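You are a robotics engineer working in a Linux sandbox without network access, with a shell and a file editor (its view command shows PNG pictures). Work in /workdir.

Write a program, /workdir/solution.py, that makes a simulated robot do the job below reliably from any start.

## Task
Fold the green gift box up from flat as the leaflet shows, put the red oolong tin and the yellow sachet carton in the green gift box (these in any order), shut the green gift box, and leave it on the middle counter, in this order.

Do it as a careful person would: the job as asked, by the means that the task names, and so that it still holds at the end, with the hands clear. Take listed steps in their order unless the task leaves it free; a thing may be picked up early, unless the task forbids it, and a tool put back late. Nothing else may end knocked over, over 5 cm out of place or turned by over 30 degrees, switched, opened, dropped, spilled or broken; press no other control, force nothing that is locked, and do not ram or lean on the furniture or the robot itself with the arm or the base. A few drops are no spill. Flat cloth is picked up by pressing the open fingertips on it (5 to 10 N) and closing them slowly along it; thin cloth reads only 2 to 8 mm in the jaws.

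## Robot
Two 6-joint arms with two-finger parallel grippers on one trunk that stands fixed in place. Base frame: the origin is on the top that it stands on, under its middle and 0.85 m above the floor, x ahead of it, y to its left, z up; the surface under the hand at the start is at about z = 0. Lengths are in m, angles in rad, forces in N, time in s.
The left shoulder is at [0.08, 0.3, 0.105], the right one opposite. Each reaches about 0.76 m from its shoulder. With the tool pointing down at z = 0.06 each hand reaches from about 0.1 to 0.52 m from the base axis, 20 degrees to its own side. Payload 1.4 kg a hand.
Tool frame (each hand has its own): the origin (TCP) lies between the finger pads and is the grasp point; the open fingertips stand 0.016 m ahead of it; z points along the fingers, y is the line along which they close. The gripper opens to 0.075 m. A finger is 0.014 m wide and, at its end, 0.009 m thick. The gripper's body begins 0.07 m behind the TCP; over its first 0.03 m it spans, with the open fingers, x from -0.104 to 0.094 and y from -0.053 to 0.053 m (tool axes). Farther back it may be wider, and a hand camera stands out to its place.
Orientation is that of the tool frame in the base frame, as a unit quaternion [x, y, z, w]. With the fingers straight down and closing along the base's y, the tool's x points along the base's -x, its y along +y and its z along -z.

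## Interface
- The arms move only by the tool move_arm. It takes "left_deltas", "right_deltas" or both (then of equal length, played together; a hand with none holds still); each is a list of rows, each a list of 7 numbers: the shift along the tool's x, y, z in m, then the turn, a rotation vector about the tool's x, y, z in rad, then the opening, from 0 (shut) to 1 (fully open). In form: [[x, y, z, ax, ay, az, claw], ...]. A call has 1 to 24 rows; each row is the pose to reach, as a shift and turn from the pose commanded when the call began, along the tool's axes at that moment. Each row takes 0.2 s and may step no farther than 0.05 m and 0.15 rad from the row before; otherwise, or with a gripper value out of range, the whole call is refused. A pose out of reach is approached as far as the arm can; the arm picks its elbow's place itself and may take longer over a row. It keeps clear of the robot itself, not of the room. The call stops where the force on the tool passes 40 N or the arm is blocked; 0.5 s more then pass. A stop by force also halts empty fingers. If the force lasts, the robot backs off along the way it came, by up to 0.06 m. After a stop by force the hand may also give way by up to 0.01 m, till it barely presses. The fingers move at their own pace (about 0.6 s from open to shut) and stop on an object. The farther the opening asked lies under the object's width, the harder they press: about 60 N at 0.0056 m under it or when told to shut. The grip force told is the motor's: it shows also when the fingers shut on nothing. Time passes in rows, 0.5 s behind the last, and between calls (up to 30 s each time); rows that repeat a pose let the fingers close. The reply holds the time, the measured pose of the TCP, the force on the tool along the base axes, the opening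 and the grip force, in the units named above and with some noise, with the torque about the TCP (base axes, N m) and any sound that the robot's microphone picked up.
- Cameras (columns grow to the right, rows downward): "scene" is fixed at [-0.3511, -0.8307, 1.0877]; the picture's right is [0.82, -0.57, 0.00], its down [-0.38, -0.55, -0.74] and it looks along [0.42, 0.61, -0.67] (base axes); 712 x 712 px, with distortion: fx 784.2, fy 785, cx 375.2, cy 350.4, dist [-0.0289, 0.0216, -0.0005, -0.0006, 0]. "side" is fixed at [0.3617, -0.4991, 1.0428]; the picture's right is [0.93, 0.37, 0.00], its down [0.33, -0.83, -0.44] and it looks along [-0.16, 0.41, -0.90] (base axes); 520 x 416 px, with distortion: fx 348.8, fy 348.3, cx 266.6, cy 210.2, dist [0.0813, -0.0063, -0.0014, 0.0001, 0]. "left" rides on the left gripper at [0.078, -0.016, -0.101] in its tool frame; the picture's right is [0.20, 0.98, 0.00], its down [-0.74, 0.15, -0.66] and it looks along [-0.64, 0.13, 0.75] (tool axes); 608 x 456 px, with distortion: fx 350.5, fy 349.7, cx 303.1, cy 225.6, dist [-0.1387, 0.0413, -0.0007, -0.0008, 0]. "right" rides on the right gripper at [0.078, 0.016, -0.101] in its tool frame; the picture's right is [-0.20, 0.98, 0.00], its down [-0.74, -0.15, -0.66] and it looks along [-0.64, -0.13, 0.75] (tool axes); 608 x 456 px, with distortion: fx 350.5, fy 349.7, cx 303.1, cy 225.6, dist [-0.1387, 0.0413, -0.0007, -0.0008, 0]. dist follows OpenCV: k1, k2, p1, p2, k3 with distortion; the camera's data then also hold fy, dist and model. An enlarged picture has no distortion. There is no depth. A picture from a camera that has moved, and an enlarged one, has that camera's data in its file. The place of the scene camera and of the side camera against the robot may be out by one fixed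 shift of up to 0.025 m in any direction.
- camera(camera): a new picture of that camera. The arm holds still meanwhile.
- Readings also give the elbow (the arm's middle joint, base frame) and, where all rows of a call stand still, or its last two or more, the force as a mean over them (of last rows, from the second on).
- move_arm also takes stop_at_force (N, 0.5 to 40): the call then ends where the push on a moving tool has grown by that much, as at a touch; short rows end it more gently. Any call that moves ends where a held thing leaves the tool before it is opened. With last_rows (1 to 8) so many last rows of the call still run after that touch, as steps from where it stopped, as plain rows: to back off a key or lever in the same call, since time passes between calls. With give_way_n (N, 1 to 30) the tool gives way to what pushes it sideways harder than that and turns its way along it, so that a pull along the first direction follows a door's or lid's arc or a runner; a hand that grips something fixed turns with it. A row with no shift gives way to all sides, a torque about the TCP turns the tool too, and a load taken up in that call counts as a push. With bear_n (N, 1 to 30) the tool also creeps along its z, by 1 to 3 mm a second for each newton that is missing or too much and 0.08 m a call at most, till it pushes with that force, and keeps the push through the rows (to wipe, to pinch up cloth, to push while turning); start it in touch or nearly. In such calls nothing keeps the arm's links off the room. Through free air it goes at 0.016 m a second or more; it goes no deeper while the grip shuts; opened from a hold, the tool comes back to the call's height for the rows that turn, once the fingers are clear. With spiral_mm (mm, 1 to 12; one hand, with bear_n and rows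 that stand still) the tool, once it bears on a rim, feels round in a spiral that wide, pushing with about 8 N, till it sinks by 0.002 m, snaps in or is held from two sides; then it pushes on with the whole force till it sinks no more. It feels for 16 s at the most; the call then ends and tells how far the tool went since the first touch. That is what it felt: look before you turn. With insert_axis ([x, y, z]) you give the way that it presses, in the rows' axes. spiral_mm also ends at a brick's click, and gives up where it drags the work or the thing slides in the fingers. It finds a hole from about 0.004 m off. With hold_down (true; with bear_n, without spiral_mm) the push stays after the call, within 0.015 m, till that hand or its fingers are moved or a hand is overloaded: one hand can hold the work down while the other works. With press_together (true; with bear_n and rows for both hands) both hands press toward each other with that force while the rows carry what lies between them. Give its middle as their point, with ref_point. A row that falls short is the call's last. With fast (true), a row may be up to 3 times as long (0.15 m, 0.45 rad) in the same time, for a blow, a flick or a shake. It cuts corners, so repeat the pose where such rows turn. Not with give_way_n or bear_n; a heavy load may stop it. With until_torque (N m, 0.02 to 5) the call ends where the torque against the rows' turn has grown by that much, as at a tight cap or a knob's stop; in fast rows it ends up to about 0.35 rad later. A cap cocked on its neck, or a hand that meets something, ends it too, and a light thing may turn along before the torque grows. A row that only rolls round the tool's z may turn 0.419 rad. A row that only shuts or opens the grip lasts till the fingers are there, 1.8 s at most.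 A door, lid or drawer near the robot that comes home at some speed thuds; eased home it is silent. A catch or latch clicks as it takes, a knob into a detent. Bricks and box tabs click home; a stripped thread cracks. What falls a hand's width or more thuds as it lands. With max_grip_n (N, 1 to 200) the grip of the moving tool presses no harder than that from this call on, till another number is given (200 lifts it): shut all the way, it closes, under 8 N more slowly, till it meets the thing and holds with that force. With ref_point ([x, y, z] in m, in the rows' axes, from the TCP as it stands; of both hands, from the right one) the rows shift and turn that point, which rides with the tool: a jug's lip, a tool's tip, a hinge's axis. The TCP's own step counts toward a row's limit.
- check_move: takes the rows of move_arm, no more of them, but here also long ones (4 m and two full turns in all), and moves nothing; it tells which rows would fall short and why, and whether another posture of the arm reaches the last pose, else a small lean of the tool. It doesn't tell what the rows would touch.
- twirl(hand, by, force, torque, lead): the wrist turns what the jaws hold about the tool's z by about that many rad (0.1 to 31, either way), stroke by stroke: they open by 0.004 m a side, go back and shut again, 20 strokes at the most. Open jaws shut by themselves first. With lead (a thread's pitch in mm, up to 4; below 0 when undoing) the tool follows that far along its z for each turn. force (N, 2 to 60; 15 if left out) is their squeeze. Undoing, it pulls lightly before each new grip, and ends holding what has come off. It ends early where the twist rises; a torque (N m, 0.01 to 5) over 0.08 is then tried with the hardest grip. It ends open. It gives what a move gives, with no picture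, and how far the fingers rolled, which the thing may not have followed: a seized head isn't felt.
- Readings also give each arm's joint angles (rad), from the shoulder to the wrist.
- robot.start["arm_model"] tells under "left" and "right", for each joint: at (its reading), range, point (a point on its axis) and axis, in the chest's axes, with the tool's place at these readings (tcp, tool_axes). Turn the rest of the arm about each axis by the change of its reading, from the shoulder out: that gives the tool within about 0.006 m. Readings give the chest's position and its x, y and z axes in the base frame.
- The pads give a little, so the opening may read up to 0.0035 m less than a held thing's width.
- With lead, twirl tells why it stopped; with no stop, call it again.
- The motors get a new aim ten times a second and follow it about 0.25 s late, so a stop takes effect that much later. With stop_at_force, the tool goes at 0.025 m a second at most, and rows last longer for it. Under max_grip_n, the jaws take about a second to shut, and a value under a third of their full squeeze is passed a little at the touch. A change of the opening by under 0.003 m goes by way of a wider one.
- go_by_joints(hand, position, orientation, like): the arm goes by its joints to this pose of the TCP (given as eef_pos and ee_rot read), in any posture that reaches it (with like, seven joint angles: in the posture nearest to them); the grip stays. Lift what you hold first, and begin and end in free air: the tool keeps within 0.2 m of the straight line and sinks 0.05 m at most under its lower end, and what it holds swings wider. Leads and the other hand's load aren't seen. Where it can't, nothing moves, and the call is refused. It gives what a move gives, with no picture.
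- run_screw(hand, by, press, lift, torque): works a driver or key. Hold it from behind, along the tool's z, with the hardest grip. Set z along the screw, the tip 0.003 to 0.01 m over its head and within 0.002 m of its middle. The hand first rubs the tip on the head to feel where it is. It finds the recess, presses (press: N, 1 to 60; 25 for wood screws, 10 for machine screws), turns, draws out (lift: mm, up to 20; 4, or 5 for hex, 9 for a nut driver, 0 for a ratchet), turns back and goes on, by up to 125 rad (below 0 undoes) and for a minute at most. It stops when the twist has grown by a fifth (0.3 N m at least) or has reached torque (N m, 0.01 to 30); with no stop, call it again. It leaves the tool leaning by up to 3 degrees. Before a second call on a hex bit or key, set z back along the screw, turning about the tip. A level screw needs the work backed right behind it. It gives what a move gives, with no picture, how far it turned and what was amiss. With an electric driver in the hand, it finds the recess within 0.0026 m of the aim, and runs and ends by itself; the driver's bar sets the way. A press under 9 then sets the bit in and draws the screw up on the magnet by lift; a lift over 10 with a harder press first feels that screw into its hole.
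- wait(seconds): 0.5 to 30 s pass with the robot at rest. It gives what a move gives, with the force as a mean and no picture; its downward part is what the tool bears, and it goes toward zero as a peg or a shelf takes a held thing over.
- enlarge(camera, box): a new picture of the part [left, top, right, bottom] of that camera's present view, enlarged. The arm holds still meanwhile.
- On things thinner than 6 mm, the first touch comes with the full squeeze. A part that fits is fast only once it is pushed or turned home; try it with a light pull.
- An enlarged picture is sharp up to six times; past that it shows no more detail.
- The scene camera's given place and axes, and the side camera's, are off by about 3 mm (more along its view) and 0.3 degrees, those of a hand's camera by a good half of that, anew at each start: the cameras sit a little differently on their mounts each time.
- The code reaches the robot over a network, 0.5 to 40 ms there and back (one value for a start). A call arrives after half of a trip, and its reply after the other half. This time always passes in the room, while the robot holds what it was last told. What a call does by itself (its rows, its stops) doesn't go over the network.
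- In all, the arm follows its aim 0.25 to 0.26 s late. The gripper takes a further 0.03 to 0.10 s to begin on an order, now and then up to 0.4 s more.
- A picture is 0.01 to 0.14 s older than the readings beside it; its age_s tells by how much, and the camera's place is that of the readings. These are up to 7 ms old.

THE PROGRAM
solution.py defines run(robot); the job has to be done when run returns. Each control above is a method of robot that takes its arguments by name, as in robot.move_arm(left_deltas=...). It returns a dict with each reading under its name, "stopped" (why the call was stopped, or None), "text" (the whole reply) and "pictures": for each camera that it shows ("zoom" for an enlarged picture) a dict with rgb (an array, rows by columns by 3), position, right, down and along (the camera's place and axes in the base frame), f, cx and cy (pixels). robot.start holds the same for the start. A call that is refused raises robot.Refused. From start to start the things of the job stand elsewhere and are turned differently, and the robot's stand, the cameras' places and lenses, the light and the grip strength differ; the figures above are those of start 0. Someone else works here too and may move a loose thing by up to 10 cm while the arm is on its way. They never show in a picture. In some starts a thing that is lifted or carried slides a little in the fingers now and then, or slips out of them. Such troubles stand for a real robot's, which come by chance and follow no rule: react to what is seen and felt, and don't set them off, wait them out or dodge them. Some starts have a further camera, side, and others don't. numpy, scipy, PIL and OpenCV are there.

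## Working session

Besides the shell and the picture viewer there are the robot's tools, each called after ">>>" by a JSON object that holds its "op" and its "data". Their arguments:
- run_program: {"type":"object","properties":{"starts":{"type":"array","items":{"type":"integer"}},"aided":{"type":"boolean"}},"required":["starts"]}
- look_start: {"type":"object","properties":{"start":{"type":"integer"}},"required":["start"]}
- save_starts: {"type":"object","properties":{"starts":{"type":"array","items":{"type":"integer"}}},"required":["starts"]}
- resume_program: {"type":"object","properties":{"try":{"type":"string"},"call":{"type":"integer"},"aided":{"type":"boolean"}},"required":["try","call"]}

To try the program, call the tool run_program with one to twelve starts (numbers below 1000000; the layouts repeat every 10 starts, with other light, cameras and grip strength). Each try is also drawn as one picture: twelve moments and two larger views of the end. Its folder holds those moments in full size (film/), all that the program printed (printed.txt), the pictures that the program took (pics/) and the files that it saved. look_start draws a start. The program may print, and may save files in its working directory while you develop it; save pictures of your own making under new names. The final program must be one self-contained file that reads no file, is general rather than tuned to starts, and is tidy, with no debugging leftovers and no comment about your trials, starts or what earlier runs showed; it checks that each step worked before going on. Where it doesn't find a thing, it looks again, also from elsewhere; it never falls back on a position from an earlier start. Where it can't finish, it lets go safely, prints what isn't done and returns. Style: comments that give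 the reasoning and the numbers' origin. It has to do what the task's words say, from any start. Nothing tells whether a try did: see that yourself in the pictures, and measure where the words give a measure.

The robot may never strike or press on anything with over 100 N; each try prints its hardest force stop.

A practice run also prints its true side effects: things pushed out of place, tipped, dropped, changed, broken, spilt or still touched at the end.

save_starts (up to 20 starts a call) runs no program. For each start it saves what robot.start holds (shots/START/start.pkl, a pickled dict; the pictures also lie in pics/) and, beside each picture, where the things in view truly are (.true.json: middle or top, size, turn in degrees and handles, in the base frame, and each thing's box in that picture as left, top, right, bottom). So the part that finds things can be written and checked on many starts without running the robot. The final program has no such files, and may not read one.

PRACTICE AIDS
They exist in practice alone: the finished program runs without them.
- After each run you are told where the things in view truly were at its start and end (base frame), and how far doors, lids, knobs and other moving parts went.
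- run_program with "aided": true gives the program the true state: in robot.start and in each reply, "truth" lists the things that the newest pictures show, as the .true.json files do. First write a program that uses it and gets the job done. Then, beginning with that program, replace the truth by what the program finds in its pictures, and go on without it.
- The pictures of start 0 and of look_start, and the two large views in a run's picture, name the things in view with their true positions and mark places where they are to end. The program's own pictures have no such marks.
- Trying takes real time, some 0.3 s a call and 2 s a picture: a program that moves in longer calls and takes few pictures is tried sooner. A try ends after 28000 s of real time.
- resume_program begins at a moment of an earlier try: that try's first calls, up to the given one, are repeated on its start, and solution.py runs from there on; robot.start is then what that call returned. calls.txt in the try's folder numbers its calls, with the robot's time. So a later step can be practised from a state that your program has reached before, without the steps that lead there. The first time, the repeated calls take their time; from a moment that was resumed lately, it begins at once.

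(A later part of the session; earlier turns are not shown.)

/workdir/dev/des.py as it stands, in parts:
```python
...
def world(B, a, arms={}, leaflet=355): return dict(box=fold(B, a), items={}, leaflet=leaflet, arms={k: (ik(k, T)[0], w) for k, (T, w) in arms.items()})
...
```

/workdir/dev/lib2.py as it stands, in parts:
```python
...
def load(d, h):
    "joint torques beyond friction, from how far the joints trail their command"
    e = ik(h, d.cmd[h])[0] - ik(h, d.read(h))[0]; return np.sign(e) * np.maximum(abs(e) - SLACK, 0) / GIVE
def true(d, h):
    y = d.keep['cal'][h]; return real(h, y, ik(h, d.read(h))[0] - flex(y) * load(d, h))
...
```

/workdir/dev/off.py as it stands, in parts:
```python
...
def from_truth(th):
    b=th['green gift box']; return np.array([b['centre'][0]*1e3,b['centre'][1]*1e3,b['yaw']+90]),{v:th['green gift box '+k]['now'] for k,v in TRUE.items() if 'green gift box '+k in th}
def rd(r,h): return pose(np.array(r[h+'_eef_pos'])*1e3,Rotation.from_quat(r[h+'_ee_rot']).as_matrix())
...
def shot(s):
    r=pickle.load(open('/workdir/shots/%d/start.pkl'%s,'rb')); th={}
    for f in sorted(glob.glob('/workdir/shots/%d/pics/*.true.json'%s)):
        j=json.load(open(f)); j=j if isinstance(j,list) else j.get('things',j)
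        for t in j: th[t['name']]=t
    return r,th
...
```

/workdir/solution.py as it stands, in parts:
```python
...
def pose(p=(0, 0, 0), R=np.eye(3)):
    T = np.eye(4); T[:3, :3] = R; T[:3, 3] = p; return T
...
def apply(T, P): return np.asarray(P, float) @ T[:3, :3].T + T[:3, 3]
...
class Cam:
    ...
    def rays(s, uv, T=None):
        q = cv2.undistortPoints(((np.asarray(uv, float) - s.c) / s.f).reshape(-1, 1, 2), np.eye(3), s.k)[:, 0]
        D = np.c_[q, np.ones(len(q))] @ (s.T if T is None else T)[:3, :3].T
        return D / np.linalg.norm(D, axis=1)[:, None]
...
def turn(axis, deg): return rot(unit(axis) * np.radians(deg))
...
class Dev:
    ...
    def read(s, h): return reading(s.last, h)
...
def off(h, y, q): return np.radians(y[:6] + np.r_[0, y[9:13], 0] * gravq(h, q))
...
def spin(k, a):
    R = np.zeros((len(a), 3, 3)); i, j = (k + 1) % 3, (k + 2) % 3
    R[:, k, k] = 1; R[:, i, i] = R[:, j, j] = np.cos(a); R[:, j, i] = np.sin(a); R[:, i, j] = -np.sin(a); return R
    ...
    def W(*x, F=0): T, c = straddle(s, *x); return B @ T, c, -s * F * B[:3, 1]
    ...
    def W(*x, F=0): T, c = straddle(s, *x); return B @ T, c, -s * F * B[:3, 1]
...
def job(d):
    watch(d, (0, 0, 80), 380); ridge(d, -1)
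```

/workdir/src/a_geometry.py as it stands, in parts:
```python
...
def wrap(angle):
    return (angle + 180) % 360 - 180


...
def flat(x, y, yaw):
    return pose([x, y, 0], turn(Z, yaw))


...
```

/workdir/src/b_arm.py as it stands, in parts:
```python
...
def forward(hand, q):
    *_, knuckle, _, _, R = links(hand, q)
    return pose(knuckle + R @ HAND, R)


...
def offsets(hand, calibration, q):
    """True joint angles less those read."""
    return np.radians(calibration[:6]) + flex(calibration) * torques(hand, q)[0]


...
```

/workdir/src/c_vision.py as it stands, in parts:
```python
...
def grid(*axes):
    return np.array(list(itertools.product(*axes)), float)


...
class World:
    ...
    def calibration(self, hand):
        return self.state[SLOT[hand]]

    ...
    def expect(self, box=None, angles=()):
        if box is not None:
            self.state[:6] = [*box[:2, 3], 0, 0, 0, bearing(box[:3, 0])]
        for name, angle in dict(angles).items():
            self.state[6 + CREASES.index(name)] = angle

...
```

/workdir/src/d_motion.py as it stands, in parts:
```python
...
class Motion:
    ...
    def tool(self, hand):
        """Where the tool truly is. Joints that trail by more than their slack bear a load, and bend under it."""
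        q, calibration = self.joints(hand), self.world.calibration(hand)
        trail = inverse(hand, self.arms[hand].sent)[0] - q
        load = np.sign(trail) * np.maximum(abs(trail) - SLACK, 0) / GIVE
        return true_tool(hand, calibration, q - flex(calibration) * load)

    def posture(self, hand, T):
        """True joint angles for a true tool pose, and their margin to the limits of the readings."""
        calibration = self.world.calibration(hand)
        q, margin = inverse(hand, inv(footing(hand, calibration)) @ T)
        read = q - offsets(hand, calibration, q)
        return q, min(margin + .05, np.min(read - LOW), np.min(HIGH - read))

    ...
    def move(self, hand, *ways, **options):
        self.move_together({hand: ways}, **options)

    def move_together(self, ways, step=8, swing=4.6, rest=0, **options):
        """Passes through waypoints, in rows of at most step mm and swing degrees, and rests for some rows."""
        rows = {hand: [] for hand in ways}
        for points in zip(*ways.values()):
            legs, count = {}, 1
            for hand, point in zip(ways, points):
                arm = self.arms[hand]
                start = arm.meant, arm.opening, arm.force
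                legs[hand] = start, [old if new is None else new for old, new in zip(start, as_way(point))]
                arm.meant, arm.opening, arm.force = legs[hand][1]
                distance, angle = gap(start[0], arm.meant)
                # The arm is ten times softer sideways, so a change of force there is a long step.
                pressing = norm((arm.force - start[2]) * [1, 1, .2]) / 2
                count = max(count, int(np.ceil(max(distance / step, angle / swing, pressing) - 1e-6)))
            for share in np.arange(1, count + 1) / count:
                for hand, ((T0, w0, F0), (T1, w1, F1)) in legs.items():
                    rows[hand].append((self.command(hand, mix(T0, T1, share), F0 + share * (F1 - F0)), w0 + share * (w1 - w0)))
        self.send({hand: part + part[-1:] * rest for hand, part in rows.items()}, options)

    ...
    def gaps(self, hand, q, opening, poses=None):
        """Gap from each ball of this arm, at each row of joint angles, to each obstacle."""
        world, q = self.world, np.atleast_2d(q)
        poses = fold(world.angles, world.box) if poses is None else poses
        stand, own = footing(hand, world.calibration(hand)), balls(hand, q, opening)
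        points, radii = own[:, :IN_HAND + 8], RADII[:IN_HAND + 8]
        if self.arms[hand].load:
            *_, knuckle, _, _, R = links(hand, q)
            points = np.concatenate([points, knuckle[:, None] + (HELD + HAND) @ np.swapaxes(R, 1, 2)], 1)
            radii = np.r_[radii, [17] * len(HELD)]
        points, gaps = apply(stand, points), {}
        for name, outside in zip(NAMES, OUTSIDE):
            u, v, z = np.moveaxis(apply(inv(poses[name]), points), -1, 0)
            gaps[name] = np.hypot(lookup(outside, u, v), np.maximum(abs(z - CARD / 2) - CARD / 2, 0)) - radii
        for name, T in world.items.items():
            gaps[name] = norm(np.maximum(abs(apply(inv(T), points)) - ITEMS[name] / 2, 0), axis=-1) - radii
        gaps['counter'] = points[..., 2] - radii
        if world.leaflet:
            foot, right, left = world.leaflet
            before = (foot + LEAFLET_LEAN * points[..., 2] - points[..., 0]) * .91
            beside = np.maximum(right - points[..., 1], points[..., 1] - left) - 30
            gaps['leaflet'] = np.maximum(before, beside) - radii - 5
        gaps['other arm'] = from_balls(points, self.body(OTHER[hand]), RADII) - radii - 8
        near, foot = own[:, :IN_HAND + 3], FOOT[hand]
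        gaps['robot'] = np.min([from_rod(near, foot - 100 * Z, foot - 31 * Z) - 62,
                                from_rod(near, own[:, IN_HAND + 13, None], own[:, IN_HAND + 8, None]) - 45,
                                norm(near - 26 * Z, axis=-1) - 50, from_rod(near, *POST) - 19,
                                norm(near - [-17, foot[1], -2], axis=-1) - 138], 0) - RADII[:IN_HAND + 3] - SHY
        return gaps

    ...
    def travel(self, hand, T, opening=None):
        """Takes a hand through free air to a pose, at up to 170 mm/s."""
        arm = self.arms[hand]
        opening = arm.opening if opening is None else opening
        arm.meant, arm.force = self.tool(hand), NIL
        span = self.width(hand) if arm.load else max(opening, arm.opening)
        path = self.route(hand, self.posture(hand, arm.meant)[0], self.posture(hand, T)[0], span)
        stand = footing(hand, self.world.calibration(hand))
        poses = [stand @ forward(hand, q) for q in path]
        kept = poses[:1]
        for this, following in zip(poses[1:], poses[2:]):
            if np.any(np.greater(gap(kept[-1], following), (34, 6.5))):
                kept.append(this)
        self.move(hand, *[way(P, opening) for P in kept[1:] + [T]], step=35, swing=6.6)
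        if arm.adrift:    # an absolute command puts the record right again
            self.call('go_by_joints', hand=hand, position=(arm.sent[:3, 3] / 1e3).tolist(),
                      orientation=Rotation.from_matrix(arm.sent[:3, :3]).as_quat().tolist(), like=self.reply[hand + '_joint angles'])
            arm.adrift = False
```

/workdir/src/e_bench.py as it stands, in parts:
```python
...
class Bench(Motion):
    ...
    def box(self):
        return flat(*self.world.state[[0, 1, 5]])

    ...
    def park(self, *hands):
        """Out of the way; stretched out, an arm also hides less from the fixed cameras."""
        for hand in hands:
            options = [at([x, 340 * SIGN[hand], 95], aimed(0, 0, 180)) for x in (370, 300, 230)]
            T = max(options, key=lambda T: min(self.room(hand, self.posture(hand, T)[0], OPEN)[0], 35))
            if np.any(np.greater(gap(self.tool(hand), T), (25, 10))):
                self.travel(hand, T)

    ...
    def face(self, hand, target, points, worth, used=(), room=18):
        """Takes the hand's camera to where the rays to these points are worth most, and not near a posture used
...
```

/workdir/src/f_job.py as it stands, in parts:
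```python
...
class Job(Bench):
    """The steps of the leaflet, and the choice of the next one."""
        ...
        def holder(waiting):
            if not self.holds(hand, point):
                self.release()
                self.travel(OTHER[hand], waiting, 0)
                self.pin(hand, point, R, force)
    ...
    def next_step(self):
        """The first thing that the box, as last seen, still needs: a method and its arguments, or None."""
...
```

```bash
cd /workdir; sed -n 331,620p src/f_job.py
```

```text
        if self.world.locked:    # the finished side now holds the walls, and the hands would be too close
            self.release()
            self.park(HAND_AT[-side])
        self.follow(hand, astride(20, 36, 22), astride(8, 30, 30), astride(0, 22, 34), step=6, rest=1)
        self.follow(hand, way(astride(0, 12, 34)[0], 0), step=6, rest=5)
        # The tab has scraped over the floor and pushed the wall's top up. Pressing down while the grip
        # is eased lets it drop into its slot.
        T = self.arms[hand].meant = self.tool(hand)
        self.move(hand, way(T, 0, -18 * Z), rest=1)
        self.move(hand, way(up(-1) @ T, 7), way(up(-3) @ T, 8), way(up(-5) @ T, 9), step=1, rest=2)
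        T = astride(0, 9.7, 38)[0]
        self.follow(hand, way(T, 22, NIL), way(T, 60), step=35, rest=3)
        self.follow(hand, up(60) @ T, step=20)
        self.inspect(hand, {chain[0]: (25, 88, 96), chain[2]: (0, 91, 100), chain[1]: (15, 88, 100)})
        outer, top, inner = (self.world.angles[name] for name in chain)
        if outer > 82 and outer + top + inner > 250:
            self.world.locked.update({chain[0]: 89.5, chain[1]: 88, chain[2]: 91, 'front ear' + k: 89, 'back ear' + k: 89})

    # The items.

    def in_the_way(self, name):
        """Whether it lies where the blank is slid about: within 285 mm of the middle between the arms."""
        T = self.world.items.get(name)
        return T is None or np.min(abs(apply(T, grid((-.5, .5), (-.5, .5), [0]) * ITEMS[name])[:, 1])) < 285

    def pick(self, name):
        """Grips an item across its width. Gives the hand and its tilt."""
        self.release()
        T = self.locate(name)
        hand = 'left' if T[1, 3] > 0 else 'right'
        self.park(OTHER[hand])

        def grips(T):
            return [(at([*T[:2, 3], 7], aimed(camera + 180, tilt, camera)), tilt)
                    for tilt in (12, 0, 24) for camera in bearing(T[:3, 0]) + np.array([0, 180])]

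        def ease(option):
            q, margin = self.posture(hand, option[0])
            gaps = self.gaps(hand, q, OPEN)
            beside = min(gaps[other].min() for other in ('robot', 'leaflet') if other in gaps)
            return min(beside, 15) + min(100 * margin, 30) - abs(option[1] - 12) / 4

        for _ in range(4):
            self.travel(hand, up(55) @ max(grips(T), key=ease)[0], OPEN)
            before, T = T, self.locate(name, hand)
            G, tilt = max(grips(T), key=lambda option: ease(option) - gap(option[0], self.tool(hand))[1])
            if norm((T - before)[:2, 3]) < 15 and gap(G, self.tool(hand))[1] < 20:
                break
        else:
            raise Trouble(f'the {name} does not keep still')
        self.move(hand, up(35) @ G, step=10, rest=1)
        self.move(hand, G, stop_at_force=22)
        self.move(hand, way(G, 0), rest=5, max_grip_n=20)
        self.check_grip(hand, name)
        self.note_item(name, None)
        self.arms[hand].load = name
        self.move(hand, up(45) @ G, step=10)
        self.check_grip(hand, name)
        return hand, tilt

    def check_grip(self, hand, name):
        if abs(self.width(hand) - ITEMS[name][1]) > 6:
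            raise Trouble(f'the {name} is not in the jaws')

    def unhand(self, hand):
        self.arms[hand].load = None
        self.move(hand, way(opening=min(self.width(hand) + 8, OPEN)), rest=4, max_grip_n=200)

    def put_down(self, hand, tilt=12):
        """Lays what the hand holds on the counter, outside the arm's foot and clear of the blank."""
        name, side = self.arms[hand].load, SIGN[hand]
        G = at([250, 410 * side, 7.5], aimed(30, tilt, 210, side))
        self.travel(hand, up(35) @ G)
        self.move(hand, G, step=6, rest=1)
        self.unhand(hand)
        self.move(hand, way(up(60) @ G, OPEN), step=12)
        self.note_item(name, pose([*G[:2, 3], ITEMS[name][2] / 2], turn(Z, 30 * side)))
        self.locate(name, hand)

    def set_aside(self, name):
        if name not in self.world.items:
            self.locate(name)
        if self.in_the_way(name):
            hand, tilt = self.pick(name)
            self.put_down(hand, tilt)
            self.park(hand)

    def find_inside(self, name, hand):
        """The item's pose in the box's frame, or None if it isn't seen there."""
        height = CARD + sum(ITEMS[other][2] for other in self.packed)
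        spots = apply(self.box(), grid((-20, 0, 20), (-40, -20, 0, 20, 40), [height + 17]))
        self.face(hand, spots.mean(0), spots, lambda rays: rays.any(1).sum())
        views = self.look([hand])
        T = self.world.find_item(views + [self.view(source, spots, 90) for source in self.fixed], name, spots.mean(0), height)
        return None if T is None else inv(self.box()) @ T

    def pack(self, name):
        """The open jaws would not fit in the box, so the item is let go 25 mm over its place, under the
        overhang of the tuck. It comes in from the front, with the hand leant back."""
        self.release()
        self.park(*HANDS)
        self.look()
        hand, tilt = self.pick(name)
        side = SIGN[hand]
        G = at([7, -4 * side, 35], turn(Y, -14) @ aimed(270, tilt, 90, side))
        over, outside = pose([-22, 0, 55]) @ G, pose([-82, 0, 65]) @ G
        self.approach(hand, outside, NIL, None)
        self.check_grip(hand, name)
        self.follow(hand, over, G, rest=1)
        self.unhand(hand)
        self.follow(hand, over, outside, step=12)
        if self.find_inside(name, hand) is not None:
            self.packed.append(name)
        self.park(hand)

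    # Pictures 6 and 7: the wings, and the lid with its tuck.

    def fold_wing(self, side):
        """From the side, the front finger sweeps the wing round while the other one passes behind the lid;
        then the jaws squeeze it flat on the lid."""
        hand, wing = HAND_AT[side], 'wing' + LETTER[side]
        if not self.holds(HAND_AT[-side], 'front wall'):
            self.release()
            self.park(hand)
        self.hold_front(HAND_AT[-side], flat(self.before_leaflet(135, 235), -20 * side, 0), 8)
        now, R = self.world.angles, aimed(270, 68, 90, side)

        def sweep(angle, back, lid, reach, force):
            angles, point = {**now, wing: angle, 'back': back, 'lid': lid}, (148, side * (WING_FOOT + reach))
            opening = np.clip(72 - apply(fold(angles)[wing], [*point, 0])[0], 0, 62) if angle > 30 else 0
            T = against(angles, wing, point, R, opening, [0, -np.sign(R[0, 1]) * (opening / 2 + 4), 16])
            return way(T, opening, force * inward(angles, wing))

        def squeeze(ahead, opening):
            return way(at(apply(fold({'back': 87})['lid'], [150, 46 * side, CARD]) - ahead * X, R), opening, NIL)

        # The lid yields to the push until the wing's crease breaks, and to the other side afterwards.
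        keys = [(12, 90, 6, 32, 3), (28, 90, 10, 34, 4.5), (50, 90, 8, 36, 3.5), (70, 90, 4, 34, 2.5),
                (90, 89, 0, 32, 2), (112, 87, -3, 31, 2), (132, 86, -5, 30, 3)]
        first = sweep(now[wing], now['back'], now['lid'], 30, 0)
        behind = pose(-6 * inward(now, wing)) @ first[0]
        self.approach(hand, behind, [5, 45 * side, 15], first[1])
        self.follow(hand, behind, step=6)
        self.follow(hand, first, *[sweep(*key) for key in keys if key[0] > now[wing] + 8], step=7)
        for opening in (22, 9):
            self.follow(hand, squeeze(opening / 2 - 3, opening), step=5, rest=3)
        self.wait(SETTLE)
        T = squeeze(24, 68)
        self.follow(hand, T, step=35, rest=2)
        self.follow(hand, T[0] @ up(-70))
        self.inspect(hand, {wing: (-10, 92, 130), 'lid': (-15, 0, 30), 'tuck': (20, 48, 80)})

    def shut_lid(self):
        """The jaws straddle the ridge between lid and tuck. Pressing down, the front finger folds the tuck under;
        then the hand swings the lid down with the tuck held in, and at last one finger presses it home."""
        to = flat(self.before_leaflet(125, 245), -28, -20)    # turned so that the right wrist has its travel
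        if np.any(np.greater(gap(self.box(), to), (15, 6))):
            if not self.holds('left', 'front wall'):
                self.release()
                self.park('right')
            self.hold_front('left', to, 2)
        self.release()
        self.park('left')
        self.look()
        now = self.world.angles

        def astride(lid, tuck, reach, lean, clear, ahead, down):
            poses = fold({'back': 90, 'lid': lid, 'tuck': tuck})
            point, R = apply(poses['tuck'], [LID_END + reach, 0, 0]), turn(Y, lean - lid) @ aimed(270, 24, 90, -1)
            across = R[:, 1] * np.sign(R[0, 1])
            opening = np.clip(apply(inv(poses['lid']), point)[2] / -(across @ poses['lid'][:3, 2]) + clear, 0, OPEN)
            return way(at(point + across * opening / 2, R), opening, [-ahead, 0, -down])

        def press(lid, force):
            R = turn(Y, -28) @ aimed(270, 20, 90, -1)
            point = apply(fold({'back': 90, 'lid': lid})['lid'], [187, 0, 0])
            return way(at(point, R, [0, 35 * np.sign(R[0, 1]), 16]), 70, -force * Z)

        # On the way down the rear finger keeps 14 mm behind the lid, or it would land on the ridge and tip the box.
        lid = now['lid'] + now['back'] - 90
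        folding = [(lid, tuck, 38, 8 + (tuck - 45) / 19 + .38 * lid, 14, 0, 2) for tuck in (85, 105, 122) if tuck > now['tuck'] + 5]
        swinging = [(5, 118, 38, 14, 0, 1, 3), (18, 116, 38, 18, 0, 2.5, 4), (33, 115, 38, 22, 0, 1.5, 4), (46, 115, 38, 26, 0, .5, 3),
                    (57, 115, 38, 30, 0, 0, 3), (68, 112, 30, 32, 0, 0, 3), (75, 106, 24, 38, 0, 0, 3)]
        T, opening, _ = astride(lid, now['tuck'], 38, 8 + .38 * lid, 14, 0, 0)
        self.approach('right', up(6) @ T, 15 * Z, opening)
        self.follow('right', up(6) @ T, *[astride(*key) for key in folding + [key for key in swinging if key[0] > lid + 3]], step=6)
        self.follow('right', press(75, 2), step=4, rest=1)
        self.follow('right', press(82, 3), press(90, 3), press(90, 9), step=4, rest=1)
        self.wait(3)
        self.follow('right', press(90, 0), up(60) @ press(90, 0)[0], step=6)
        self.world.expect(angles={'wingL': 90, 'wingR': 90})
        self.inspect('right', {'lid': (-10, 90, 95), 'tuck': (30, 89, 120), 'wingL': (0, 90, 110), 'wingR': (0, 90, 110)})

    # The order of the work.

    def next_step(self):
        """The first thing that the box, as last seen, still needs: a method and its arguments, or None."""
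        angles, locked = self.world.angles, self.world.locked
        if not locked:
            for name in ITEMS:
                if self.in_the_way(name):
                    return self.set_aside, name
            if angles['back'] < 26:
                return (self.raise_lid if angles['tuck'] > 36 else self.lift_tuck if self.tuck_is_free() else self.pull_back),
            if angles['front'] < 66:
                far = angles['back'] < 60 and np.any(np.greater(gap(self.box(), self.front_place()), (25, 12)))
                return (self.slide_by_tuck if far else self.lift_front),
            if angles['back'] < 68:
                return self.fold_back,
        for side, k in LETTER.items():
            if 'outer' + k in locked:
                continue
            if angles['outer' + k] + angles['top' + k] + angles['inner' + k] < 11:
                return self.break_top, side
            for wall in ('back', 'front'):
                if angles[f'{wall} ear{k}'] < 68 and angles['outer' + k] < 30:
                    return self.fold_ear, side, wall
            if angles['outer' + k] < 30:
                return self.raise_side, side
            return (self.set_back_upright if angles['back'] < 84 and not locked else self.roll_side), side
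        for name in ('carton', 'tin'):
            if name not in self.packed:
                return self.pack, name
        if angles['lid'] < 85:
            for side, k in LETTER.items():
                if angles['wing' + k] < 76:
                    return self.fold_wing, side
            return self.shut_lid,
        return None

    def let_go(self):
        """Ends every grip and push gently and takes the hands away, whatever else has gone wrong."""
        self.holder = None
        for hand, arm in self.arms.items():
            if arm.load and self.width(hand) < 30:
                arm.load = None
            with contextlib.suppress(Trouble):
                if arm.load:
                    self.put_down(hand)
                self.move(hand, way(self.tool(hand), force=NIL), max_grip_n=200)
                self.withdraw(hand, min(self.width(hand) + 25, OPEN) if self.width(hand) > .7 else 0, 35)
        for hand in HANDS:
            with contextlib.suppress(Trouble):
                self.park(hand)

    def recover(self):
        """After a mishap nothing is taken for granted: the box is measured again from both sides."""
        self.let_go()
        ranges = {name: (min(angle - 45, 0), max(angle + 45, 95)) for name, angle in self.world.angles.items()}
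        for hand in HANDS:
            points = carry(stacked(fold(self.world.angles, self.world.box))[RIM_PANEL[::3]], RIM_POINT[::3])
            self.face(hand, apply(self.box(), 45 * Z), points, lambda rays: rays.any(1).sum())
        self.look(HANDS, ranges)
        self.park(*HANDS)

    def missing(self):
        angles = self.world.angles
        checks = {'the box is not folded up': len(self.world.locked) == 10,
                  **{f'the {name} is not in the box': name in self.packed for name in ITEMS},
                  'the lid is not shut': angles['lid'] >= 85 and angles['back'] > 80}
        return [lack for lack, fine in checks.items() if not fine]

    def work(self):
        """Does step after step, each a few times at most."""
        tries = collections.Counter()
        while step := self.next_step():
            method, *arguments = step
            label = ' '.join([method.__name__, *map(str, arguments)])
            tries[label] += 1
            if tries[label] > 6:
                raise Trouble(f'no way on from {label}')
            try:
                method(*arguments)
            except Trouble as trouble:
                print(f'{label}: {trouble}')
                with contextlib.suppress(Trouble):
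                    self.recover()
        self.release()
        self.park(*HANDS)


def run(robot):
    job = Job(robot)
    try:
        job.get_bearings()
        job.work()
    except Trouble as trouble:
        print('Giving up:', trouble)
        job.let_go()
    print('Not done: ' + '; '.join(job.missing()) if job.missing() else 'The box is folded, packed and shut.')
```

```bash
cd /workdir; cat dev/off.py; cat dev/b.sh dev/last.sh dev/mont.py dev/undef.py; ls runs | tail -3; ls runs/082*; ls shots/0 shots/0/pics
```

```text
# offline helpers for the new program
import sys,glob,pickle,json,time,os
for _f in sorted(glob.glob('/workdir/src/*.py')): exec(compile(open(_f).read(),_f,'exec'))
np.set_printoptions(precision=1,suppress=True,linewidth=200)
TRUE={'front wall':'front','back wall':'back','lid':'lid','tuck flap':'tuck'}
for _s,_k in (('left','L'),('right','R')): TRUE.update({_s+' '+a:b+_k for a,b in (('front ear','front ear'),('back ear','back ear'),('lid wing','wing'),('outer wall','outer'),('wall top','top'),('inner wall','inner'))})
def from_truth(th):
    b=th['green gift box']; return np.array([b['centre'][0]*1e3,b['centre'][1]*1e3,b['yaw']+90]),{v:th['green gift box '+k]['now'] for k,v in TRUE.items() if 'green gift box '+k in th}
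def rd(r,h): return pose(np.array(r[h+'_eef_pos'])*1e3,Rotation.from_quat(r[h+'_ee_rot']).as_matrix())
def mkview(W,r,pic,src,tint):
    qs={h:inverse(h,rd(r,h))[0] for h in HANDS}
    bl=[np.c_[apply(footing(h,W.calibration(h)),balls(h,qs[h]+offsets(h,W.calibration(h),qs[h]),r[h+'_gripper_width']*1e3)[0]),RADII] for h in HANDS]
    bl.append(np.c_[np.linspace(*POST,14),np.full(14,22)]); bl.append([[0,0,20,50]])
    return View(pic,src,tint,np.vstack(bl),*((rd(r,src),qs[src]) if src in HANDS else ()))
def shot(s):
    r=pickle.load(open('/workdir/shots/%d/start.pkl'%s,'rb')); th={}
    for f in sorted(glob.glob('/workdir/shots/%d/pics/*.true.json'%s)):
        j=json.load(open(f)); j=j if isinstance(j,list) else j.get('things',j)
        for t in j: th[t['name']]=t
    return r,th
def paint(W,v):
    im=(255*(v.rgb/255)**.7).astype(np.uint8).copy(); im[v.hidden>.5]=im[v.hidden>.5]*[.7,.7,1]
    poses=fold(W.angles,W.box); fr=np.array([poses[n] for n in NAMES])[RIM_PANEL]; P=np.einsum('nij,nj->ni',fr[:,:3,:3],RIM_POINT)+fr[:,:3,3]
    for p in v.pixels(P):
        if abs(p).max()<3000: cv2.circle(im,tuple(map(int,p)),0,(255,0,255),-1)
    i,L,n=W.edges(v,poses); fr=np.array([poses[n] for n in NAMES])[i]
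    for p in v.pixels(np.einsum('nij,nj->ni',fr[:,:3,:3],L)+fr[:,:3,3]): cv2.circle(im,tuple(map(int,p)),1,(255,0,0),-1)
    return im
def sheet(ims,cols=3,w=600,out='/tmp/m.png'):
    ims=[cv2.resize(i,(w,int(w*i.shape[0]/i.shape[1])),interpolation=cv2.INTER_AREA) for i in ims]; h=max(i.shape[0] for i in ims)
    S=np.zeros((h*-(-len(ims)//cols),w*min(cols,len(ims)),3),np.uint8)
    for j,i in enumerate(ims): S[j//cols*h:j//cols*h+i.shape[0],j%cols*w:j%cols*w+w]=i if i.ndim==3 else i[...,None]
    cv2.imwrite(out,S[...,::-1])
#!/bin/bash
cd /workdir/dev; cat box.py lib1.py lib2.py lib3.py "$@" > ../solution.py; python3 undef.py ../solution.py; mkdir -p /workdir/bak; cp *.py /workdir/bak/
#!/bin/bash
# usage: last.sh [mont args]  -> montage of the last run's pictures
rm -f /tmp/m.png; cd /workdir; d=$(ls -d runs/* | tail -1); date +%H:%M; python3 dev/mont.py gamma=0.6 "$@" $(ls $d/pics/*.png | grep -v /000_)
import sys,glob,os
from PIL import Image, ImageDraw
def mont(fs,out='/tmp/m.png',cols=3,w=600,gamma=1.0):
    ims=[Image.open(f).convert('RGB') for f in fs]
    ims=[i.resize((w,int(w*i.size[1]/i.size[0])),Image.LANCZOS) for i in ims]
    h=max(i.size[1] for i in ims)
    W=Image.new('RGB',(w*min(cols,len(ims)),h*((len(ims)+cols-1)//cols)))
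    for j,(i,f) in enumerate(zip(ims,fs)):
        if gamma!=1: i=i.point(lambda v:255*(v/255)**gamma)
        ImageDraw.Draw(i).text((4,4),os.path.basename(f),fill=(255,255,0))
        W.paste(i,((j%cols)*w,(j//cols)*h))
    W.save(out)
if __name__=='__main__':
    a=sys.argv[1:]; kw={}
    while '=' in a[0]:
        k,v=a.pop(0).split('='); kw[k]=v if k=='out' else float(v) if k=='gamma' else int(v)
    mont(a,**kw)
import sys,dis,builtins,types
src=open(sys.argv[1]).read(); code=compile(src,sys.argv[1],'exec'); ns={'__name__':'x'}; exec(code,ns)
def walk(c):
    for i in dis.get_instructions(c):
        if i.opname=='LOAD_GLOBAL' and i.argval not in ns and not hasattr(builtins,i.argval): print('UNDEFINED',i.argval,'in',c.co_name)
    for k in c.co_consts:
        if isinstance(k,types.CodeType): walk(k)
walk(code); print('built')
080_start9
081_start9
082_start9
calls.txt
film
film.png
log.pkl
pics
printed.txt
solution.py
shots/0:
pics
start.pkl

shots/0/pics:
000_left.json
000_left.png
000_left.true.json
000_right.json
000_right.png
000_right.true.json
000_scene.json
000_scene.png
000_scene.true.json
000_side.json
000_side.png
000_side.true.json
```

```bash
cd /workdir; python3 - <<'E'
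import json,pickle
t=json.load(open('shots/0/pics/000_scene.true.json'))
print(type(t))
for x in (t if isinstance(t,list) else t.get('things',t)):
    s=json.dumps(x)
    if 'green' in s or 'oolong' in s or 'sachet' in s: print(s[:1500])
s=pickle.load(open('shots/0/start.pkl','rb'))
print(s.keys())
print({k:v for k,v in s['pictures']['left'].items() if k!='rgb'})
E
grep -n "def truth" -A25 dev/lib1.py dev/lib2.py | head -90; tail -5 runs/082*/calls.txt | cut -c1-300
```

```text
<class 'dict'>
{"name": "green gift box", "centre": [0.097, 0.134, 0.002], "size": [0.166, 0.103, 0.003], "yaw": -96.0, "tilt": 0, "foot_top_z": [0.0, 0.003], "box": [241, 369, 322, 437]}
{"name": "red oolong tin", "centre": [0.303, 0.415, 0.009], "size": [0.088, 0.052, 0.017], "yaw": 27.0, "tilt": 0, "foot_top_z": [0.0, 0.017], "box": [277, 276, 317, 309]}
{"name": "green gift box inside", "top": [0.101, 0.134, 0.003], "size": [0.122, 0.076], "yaw": -96.0}
{"name": "yellow sachet carton", "centre": [0.279, -0.076, 0.009], "size": [0.094, 0.055, 0.017], "yaw": -88.0, "tilt": 0, "foot_top_z": [0.0, 0.017], "box": [393, 404, 436, 451]}
{"name": "green gift box left lid wing", "centre": [0.268, 0.211, 0.002], "handles": [[0.28, 0.232, 0.002]], "moves": "turns", "axis": [0.99, -0.1, 0.0], "pivot": [0.264, 0.189, 0.002], "now": 0.0, "shut_open": [90.0, 0.0], "box": [316, 337, 356, 362]}
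{"name": "green gift box tuck flap", "centre": [0.335, 0.11, 0.002], "handles": [[0.354, 0.108, 0.002]], "moves": "turns", "axis": [-0.1, -0.99, 0.0], "pivot": [0.308, 0.113, 0.002], "now": -0.0, "shut_open": [90.0, 0.0], "box": [360, 343, 411, 389]}
{"name": "green gift box left back ear", "centre": [0.187, 0.228, 0.002], "handles": [[0.185, 0.245, 0.002]], "moves": "turns", "axis": [0.99, -0.1, 0.0], "pivot": [0.187, 0.205, 0.002], "now": 0.0, "shut_open": [90.0, 0.0], "box": [280, 350, 313, 370]}
{"name": "green gift box lid", "centre": [0.258, 0.118, 0.002], "moves": "turns", "axis": [-0.1, -0.99, 0.0], "pivot": [0.209, 0.123, 0.002], "now": -0.0, "shut_open": [90.0, 0.0], "box": [316, 347, 393, 408]}
{"name": "green gift box back wall", "centre": [0.179, 0.126, 0.002], "moves": "turns", "axis": [-0.1, -0.99, 0.0], "pivot": [0.148, 0.129, 0.002], "now": -0.0, "shut_open": [90.0, 0.0], "box": [287, 361, 350, 421]}
{"name": "green gift box left inner wall", "centre": [0.115, 0.314, 0.002], "handles": [[0.117, 0.336, 0.002]], "moves": "turns", "axis": [0.99, -0.1, 0.0], "pivot": [0.112, 0.284, 0.002], "now": -0.0, "shut_open": [90.0, 0.0], "box": [237, 335, 271, 361]}
{"name": "green gift box left wall top", "centre": [0.112, 0.281, 0.002], "moves": "turns", "axis": [0.99, -0.1, 0.0], "pivot": [0.111, 0.278, 0.002], "now": -0.0, "shut_open": [90.0, 0.0], "box": [241, 350, 272, 364]}
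{"name": "green gift box left outer wall", "centre": [0.108, 0.247, 0.002], "moves": "turns", "axis": [0.99, -0.1, 0.0], "pivot": [0.105, 0.217, 0.002], "now": -0.0, "shut_open": [90.0, 0.0], "box": [230, 352, 286, 386]}
{"name": "green gift box right lid wing", "centre": [0.249, 0.024, 0.002], "handles": [[0.257, 0.001, 0.002]], "moves": "turns", "axis": [-0.99, 0.1, 0.0], "pivot": [0.249, 0.046, 0.002], "now": 0.0, "shut_open": [90.0, 0.0], "box": [350, 390, 395, 417]}
dict_keys(['stopped', 'text', 'time_s', 'left_eef_pos', 'left_ee_rot', 'left_wrist_force', 'left_wrist_torque', 'left_gripper_width', 'left_finger_force', 'left_joint angles', 'left_elbow', 'right_eef_pos', 'right_ee_rot', 'right_wrist_force', 'right_wrist_torque', 'right_gripper_width', 'right_finger_force', 'right_joint angles', 'right_elbow', 'chest position', 'chest axes', 'pictures', 'arm_model'])
{'position': array([0.3219, 0.2798, 0.2313]), 'right': array([-0.2115,  0.9773, -0.011 ]), 'down': array([0.731 , 0.1657, 0.662 ]), 'along': array([ 0.6488,  0.132 , -0.7494]), 'f': 350.5, 'cx': 303.1, 'cy': 225.6, 'fy': 349.7, 'dist': array([-0.1387,  0.0413, -0.0007, -0.0008,  0.    ]), 'model': 'radial', 'age_s': 0.047}
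437 907.7 s move_arm
438 907.7 s enlarge
439 910.7 s move_arm
440 931.3 s wait
441 931.3 s enlarge
```

```bash
cd /workdir; python3 - <<'E'
import re
s=open('src/d_motion.py').read()
s=s.replace("def move_together(self, ways, step=8, swing=4.6, rest=0, **options):","def move_together(self, ways, step=8, twist=4.6, rest=0, **options):")
s=s.replace("at most step mm and swing degrees","at most step mm and twist degrees").replace("angle / swing, pressing","angle / twist, pressing").replace("swing=6.6","twist=6.6")
open('src/d_motion.py','w').write(s)
for f in ('src/e_bench.py','src/f_job.py'):
    s=open(f).read(); s=s.replace('swing=','twist='); open(f,'w').write(s)
E
cat > dev/mk.sh <<'E'
#!/bin/bash
# mk.sh [dev|final]  -> solution.py
cd /workdir; mkdir -p bak/src; cp src/*.py bak/src/
python3 - "$@" <<'P'
import glob,sys
s='\n\n'.join(open(f).read().rstrip()+'\n' for f in sorted(glob.glob('src/*.py')))
if sys.argv[1:2]!=['final']:
    s+='\n\n'+open('dev/wrap.py').read()+'\n'+'\n'.join(sys.argv[2:])+'\n'
open('solution.py','w').write(s)
P
python3 dev/undef.py solution.py
E
chmod +x dev/mk.sh
cat > dev/dryrun.py <<'E'
import sys
exec(open('/workdir/dev/off.py').read())
class Fake:
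    class Refused(Exception): pass
    def __init__(s,start):
        s.start=start; s.r={k:v for k,v in start.items() if k!='pictures'}; s.T={h:rd(start,h) for h in HANDS}; s.t=0; s.n=0; s.job=None
    def rep(s):
        s.n+=1
        for h in HANDS:
            s.r[h+'_eef_pos']=s.T[h][:3,3]/1e3; s.r[h+'_ee_rot']=Rotation.from_matrix(s.T[h][:3,:3]).as_quat()
        s.r['stopped']=None; s.r['text']=''; return dict(s.r)
    def move_arm(s,**k):
        for h in HANDS:
            rows=k.get(h+'_deltas')
            if rows:
                rows=np.array(rows); assert len(rows)<=24
                prev=np.eye(4)
                for r in rows:
                    T=pose(r[:3]*1e3,spin(np.degrees(r[3:6]))); d,a=gap(prev,T); assert d<=50 and a<=8.59,(d,a); prev=T
                s.T[h]=s.T[h]@prev; n=len(rows)
                w=rows[-1,6]*75
                if w<1: w=s.job.shutw(h)
                s.r[h+'_gripper_width']=w/1e3
        s.t+=.2*n+.5
        return s.rep()
    def wait(s,seconds): s.t+=seconds; return s.rep()
    def go_by_joints(s,**k): return s.rep()
class Dry(Job):
    def shutw(s,h):
        import inspect as I
        fs=[f for f in I.stack(0)]; names=[f.function for f in fs]
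        if 'pick' in names and 'travel' not in names: return ITEMS[[f for f in fs if f.function=='pick'][0].frame.f_locals['name']][1]
        if s.arms[h].load: return ITEMS[s.arms[h].load][1]
        if (s.holder and s.holder[0]==h and isinstance(s.holder[1],str)) or 'raise_side' in names: return 2
        return 0
    def view(s,*a,**k): s.pics+=1; return None
    def look(s,hands=(),ranges=(),earlier=()):
        s.pics+=len(hands)+2; s.world.covariance[:22,:22]=np.eye(22); s.world.agreement=1; s.world.expect(angles=s.world.locked); return []
    def locate(s,name,hand=None): return s.world.items[name]
    def find_inside(s,name,hand):
        spots = apply(s.box(), grid((-20, 0, 20), (-40, -20, 0, 20, 40), [20])); s.face(hand, spots.mean(0), spots, lambda rays: rays.any(1).sum()); return np.eye(4)
    def feel(s,poses): s.move_together({h:[T] for h,T in poses.items()}); return {h:0 for h in poses}
    def command(s,hand,T,force):
        import inspect as I
        q,m=s.posture(hand,T); rdq=q-offsets(hand,s.world.calibration(hand),q)
        trav=any(f.function=='travel' for f in I.stack(0))
        s.rec.append((hand,q,m,trav,rdq))
        Job.command(s,hand,T,force)
        return forward(hand,rdq)
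    def send(s,rows,options):
        for h in rows:
            rec=[r for r in s.rec if r[0]==h]
            g=s.gaps(h,[r[1] for r in rec],rows[h][-1][1] if not s.arms[h].load else 55); tr=rec[0][3]
            for k,v in g.items():
                if len(rows)==2 and k=='other arm': continue
                if tr: key=('T',h[0],k if k in('other arm','robot','leaflet','tin','carton','counter') else 'box'); val=v.min()
                elif k in NAMES or k=='counter': key=('W',h[0],k); val=v[:,IN_FINGERS:IN_HAND+8].min()
                else: key=('W',h[0],k); val=v.min()
                s.worst[key]=min(s.worst.get(key,99),val)
            for r in rec:
                mm=np.degrees(np.minimum(r[4]-LOW,HIGH-r[4])); j=int(np.argmin(mm)); key=('J',h[0],'j%d'%(j+1)); s.worst[key]=min(s.worst.get(key,99),mm[j])
                if r[2]<0: s.worst[('J',h[0],'margin')]=min(s.worst.get(('J',h[0],'margin'),0),np.degrees(r[2]))
        s.rec=[]
        Job.send(s,rows,options)
def dry(n,verbose=True,lim=8):
    r,th=shot(n); f=Fake(r); j=Dry(f); f.job=j; j.rec=[]; j.worst={}; j.pics=0; W=j.world
    b,_=from_truth(th); W.expect(flat(*b))
    L=[v for k,v in th.items() if 'leaflet' in k][0]; W.leaflet=(L['centre'][0]*1e3-96.5,L['centre'][1]*1e3-210,L['centre'][1]*1e3+210)
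    for k,nm in (('tin','red oolong tin'),('carton','yellow sachet carton')): W.items[k]=pose(np.array(th[nm]['centre'])*1e3,turn(Z,th[nm]['yaw']))
    def bear():
        for hand in HANDS:
            T=j.tool(hand); j.move(hand, pose([min(0, 250 - T[0, 3]), 0, 0]) @ T, step=35)
        for hand in HANDS:
            used=[]
            for u, v in [(200, 0), (150, 100), (0, -150), (150, -100), (0, 150), (-60, 0)]:
                points = apply(W.box, RIM_POINT[::3])
                used.append(j.face(hand, apply(W.box, [u, v, 0]), points, lambda rays: min(rays.any(1).sum(), 60), used, room=50))
            if verbose: print('   ',hand,np.degrees(used).round().astype(int).tolist())
            j.park(hand)
    step=(bear,); cnt=0
    while step and cnt<45:
        cnt+=1; t0,n0,c0,p0=f.t,f.n,time.process_time(),j.pics; j.worst={}; err=''
        try: step[0](*step[1:])
        except Trouble as e:
            import traceback; tb=traceback.extract_tb(e.__traceback__); err=' TROUBLE '+str(e)+' '+'>'.join('%s:%d'%(x.name,x.lineno) for x in tb[1:])
        bad=' '.join('%s%s:%s=%.0f'%(k[0],k[1],k[2].replace(' ','_'),v) for k,v in sorted(j.worst.items()) if v<(lim if k[0]!='J' else 4))
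        if verbose or err or bad: print(n,step[0].__name__,*step[1:],'| %ds %dc %dp cpu%.1f'%(f.t-t0,f.n-n0,j.pics-p0,time.process_time()-c0),W.state[[0,1,5]].round().astype(int).tolist(),bad,err)
        if err: break
        step=j.next_step()
    print(n,'total',int(f.t),'s',f.n,'calls',j.pics,'pics')
    return j
if __name__=='__main__':
    for n in sys.argv[1:]: dry(int(n),len(sys.argv)<3)
E
python3 dev/dryrun.py 9
```

```text
    left [[-30, 11, 90, 71, 16, 59], [-55, -6, 106, 78, -17, -85], [-77, -3, 105, 61, 4, 12], [-59, 34, 65, 78, 3, 31], [-59, 34, 65, 78, 3, 31], [-52, -10, 125, 70, 32, 100]]
    right [[44, 7, 95, 61, -5, -15], [67, 25, 71, 70, 10, 35], [62, -9, 119, 69, -19, -88], [16, -12, 121, 63, -31, -71], [61, 30, 72, 61, -28, -55], [60, 18, 88, 74, -33, -90]]
9 bear | 52s 16c 0p cpu4.8 [133, 69, -12] Wl:leaflet=6 
9 set_aside tin | 20s 10c 0p cpu0.7 [133, 69, -12] Wl:robot=5 Wl:tin=-5 
9 set_aside carton | 17s 10c 0p cpu0.7 [133, 69, -12] Tr:robot=-13 Wr:carton=-5 Wr:leaflet=5 Wr:robot=-16 
9 pull_back | 25s 9c 7p cpu2.3 [95, 92, 2] Tr:other_arm=7 Wr:other_arm=7 
9 lift_tuck | 36s 16c 9p cpu1.9 [95, 92, 2] Tr:other_arm=5 Wr:other_arm=5 
9 lift_tuck | 15s 7c 6p cpu0.7 [95, 92, 2]  
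9 raise_lid | 51s 21c 9p cpu2.5 [213, 40, -28] Wl:other_arm=-2 Wr:other_arm=3 
9 lift_front | 39s 16c 9p cpu2.6 [213, 40, -28]  
9 lift_front | 33s 10c 6p cpu1.9 [213, 40, -28]  
9 fold_back | 58s 19c 11p cpu3.3 [255, 15, 0] Jr:j3=2 Tr:box=0 Tr:robot=-10 Wr:robot=-29 Wr:tuck=-8 Wr:wingR=-0 
9 break_top 1 | 51s 23c 14p cpu4.1 [242, -35, 0] Tr:box=7 Wr:front=7 Wr:lid=7 
9 fold_ear 1 back | 36s 14c 11p cpu2.0 [242, -35, 0] Tr:box=5 Wl:innerL=-0 Wl:wingL=6 Wr:front=7 Wr:lid=7 
9 fold_ear 1 front | 22s 7c 6p cpu1.2 [242, -35, 0]  
9 raise_side 1 | 29s 12c 6p cpu1.1 [242, -35, 0] Tl:box=-4 Wl:tuck=7 Wl:wingL=-5 
9 roll_side 1 | 28s 12c 6p cpu0.8 [242, -35, 0] Tl:box=2 Wl:innerL=-11 Wl:tuck=-5 
9 break_top -1 | 56s 25c 14p cpu2.1 [242, 35, 0] Wl:front=7 Wl:lid=7 
9 fold_ear -1 back | 31s 13c 11p cpu1.4 [242, 35, 0] Tl:box=7 Wl:front=7 Wl:lid=7 Wr:innerR=-0 Wr:wingR=6 
9 fold_ear -1 front | 19s 7c 6p cpu0.6 [242, 35, 0]  
9 raise_side -1 | 26s 11c 6p cpu0.7 [242, 35, 0] Tr:box=-4 Wr:tuck=7 Wr:wingR=-5 
9 roll_side -1 | 31s 13c 6p cpu1.1 [242, 35, 0] Wr:innerR=-11 Wr:tuck=-5 
9 pack carton | 45s 16c 5p cpu1.7 [242, 35, 0] Wr:carton=-5 
9 pack tin | 39s 14c 5p cpu1.9 [242, 35, 0] Wl:tin=-5 
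9 fold_wing 1 | 44s 16c 11p cpu2.0 [235, -20, 0] Wl:wingL=-4 
9 fold_wing -1 | 47s 18c 11p cpu2.1 [235, 20, 0] Wr:wingR=-4 
9 shut_lid | 36s 13c 10p cpu1.9 [245, -28, -20] Tr:box=8 Wl:tuck=-12 Wl:wingL=-7 Wr:tuck=-0 
9 total 896 s 348 calls 185 pics
```

```bash
cd /workdir; (python3 dev/dryrun.py 0 1 2 3 4 > /tmp/a.txt &  python3 dev/dryrun.py 5 6 7 8 > /tmp/b.txt; wait); cat /tmp/a.txt /tmp/b.txt | grep -E "bear|set_aside|pull_back|lift_tuck|raise_lid|lift_front|pack|TROUBLE|total|^8" | cut -c1-220; grep -n "def earpinch" -A22 dev/prim.py | tail -26
```

```text
0 bear | 57s 15c 0p cpu4.8 [97, 134, -6] Wl:leaflet=7 
0 set_aside carton | 23s 10c 0p cpu1.0 [97, 134, -6] Wr:carton=-5 Wr:robot=5 
0 lift_tuck | 36s 17c 9p cpu3.6 [97, 134, -6] Tr:other_arm=-17 Wr:other_arm=-17 
0 raise_lid | 53s 21c 9p cpu2.7 [213, 40, -28] Tr:other_arm=-15 Wl:other_arm=-2 Wr:other_arm=-14 
0 pack carton | 45s 16c 5p cpu3.3 [242, 35, 0] Wr:carton=-5 
0 pack tin | 36s 13c 5p cpu2.5 [242, 35, 0] Tl:box=6 Wl:tin=-5 
0 total 862 s 329 calls 178 pics
5 bear | 49s 16c 0p cpu4.6 [139, 29, -3] Wl:leaflet=8 
5 set_aside carton | 24s 11c 0p cpu1.6 [139, 29, -3] Wr:carton=-5 Wr:robot=5 
5 pull_back | 27s 9c 7p cpu1.9 [90, 47, 11] Tr:other_arm=4 Wr:other_arm=4 
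5 raise_lid | 49s 20c 9p cpu1.9 [213, 40, -28] Wl:other_arm=-2 Wr:other_arm=3 
5 pack carton | 42s 15c 5p cpu2.7 [242, 35, 0] Wr:carton=-5 
5 pack tin | 37s 14c 5p cpu2.4 [242, 35, 0] Wl:tin=-5 
5 total 869 s 337 calls 185 pics
54:def earpinch(n, be, r=38, v=98):
55-    s = 1 if n[-1] == 'L' else -1; t = 1 if n[0] == 'b' else -1; b = np.radians(be)
56-    return at([t * (51.4 + r), s * v, 1.5], tool(-np.array([t * np.sin(b), s * np.cos(b), 0]), np.array([-t, s, 0.])))
57-def run(robot):
58-    import traceback
59-    d = resume(robot, *FROM) if FROM else begin(robot)
60-    try: job(d)
61-    except Exception as e: print('FAILED', repr(e), [(f.name, f.lineno) for f in traceback.extract_tb(e.__traceback__)])
62-    finally: d.save()
63-def sweep(d, h, P, ths, F=None, n=5, look=(30, 0, 70), size=380, name=''):
64-    for a, b in zip(ths, ths[1:]):
65-        move(d, step=12, **{h: [(P(t), None, NIL if F is None else F(t)) for t in np.linspace(a, b, n + 1)[1:]]}); d.zoom(apply(d.box()[0], look), size); rep(d, name + str(b), h)
66-def wingpush(B, th, off=0):
67-    k = np.interp(th, [60, 110], [0, 1]); R = B[:3, :3] @ ori(270, np.interp(th, [40, 100, 150], [45, 38, 15]), 180)
68-    return at(apply(fold(B, dict(back=th))['lid'], [170, 122.5 - 20 * k, -off]), R, [7, 0, 16 - 25 * (1 - k)])
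69-SPAN = dict(front=[('front', 0, 61.1)], back=[('back', 0, 61.1), ('lid', 0, 99.6), ('tuck', 0, 53.9)])
70-for _k in 'LR': SPAN['outer' + _k] = [('outer' + _k, 0, 61), ('top' + _k, 0, 6.7), ('inner' + _k, 0, 58.5)]
71-def behind(ang, n, along, R, z):
72-    "shut jaws, tip at height z, touching the chain that begins with panel n from outside (box frame)"
73-    T = fold(np.eye(4), ang); c, ax, out = HINGE[n]
74-    P = np.concatenate([apply(T[m], (HINGE[m][0] - 1.5 * Z) + np.linspace(a, b, 60)[:, None] * out) for m, a, b in SPAN[n]])
75-    tip = c + ax * along; tip[2] = z; N = R[:, 1] * np.sign(R[:, 1] @ out); Q = P + ax * along - tip; s = 0
76-    for _ in range(4):Traceback (most recent call last):
  File "/workdir/dev/dryrun.py", line 93, in <module>
    for n in sys.argv[1:]: dry(int(n),len(sys.argv)<3)
                           ~~~^^^^^^^^^^^^^^^^^^^^^^^^
  File "/workdir/dev/dryrun.py", line 68, in dry
    L=[v for k,v in th.items() if 'leaflet' in k][0]; W.leaflet=(L['centre'][0]*1e3-96.5,L['centre'][1]*1e3-210,L['centre'][1]*1e3+210)
      ~~~~~~~~~~~~~~~~~~~~~~~~~~~~~~~~~~~~~~~~~~~^^^
IndexError: list index out of range
Traceback (most recent call last):
  File "/workdir/dev/dryrun.py", line 93, in <module>
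    for n in sys.argv[1:]: dry(int(n),len(sys.argv)<3)
                           ~~~^^^^^^^^^^^^^^^^^^^^^^^^
  File "/workdir/dev/dryrun.py", line 68, in dry
    L=[v for k,v in th.items() if 'leaflet' in k][0]; W.leaflet=(L['centre'][0]*1e3-96.5,L['centre'][1]*1e3-210,L['centre'][1]*1e3+210)
      ~~~~~~~~~~~~~~~~~~~~~~~~~~~~~~~~~~~~~~~~~~~^^^
IndexError: list index out of range
```

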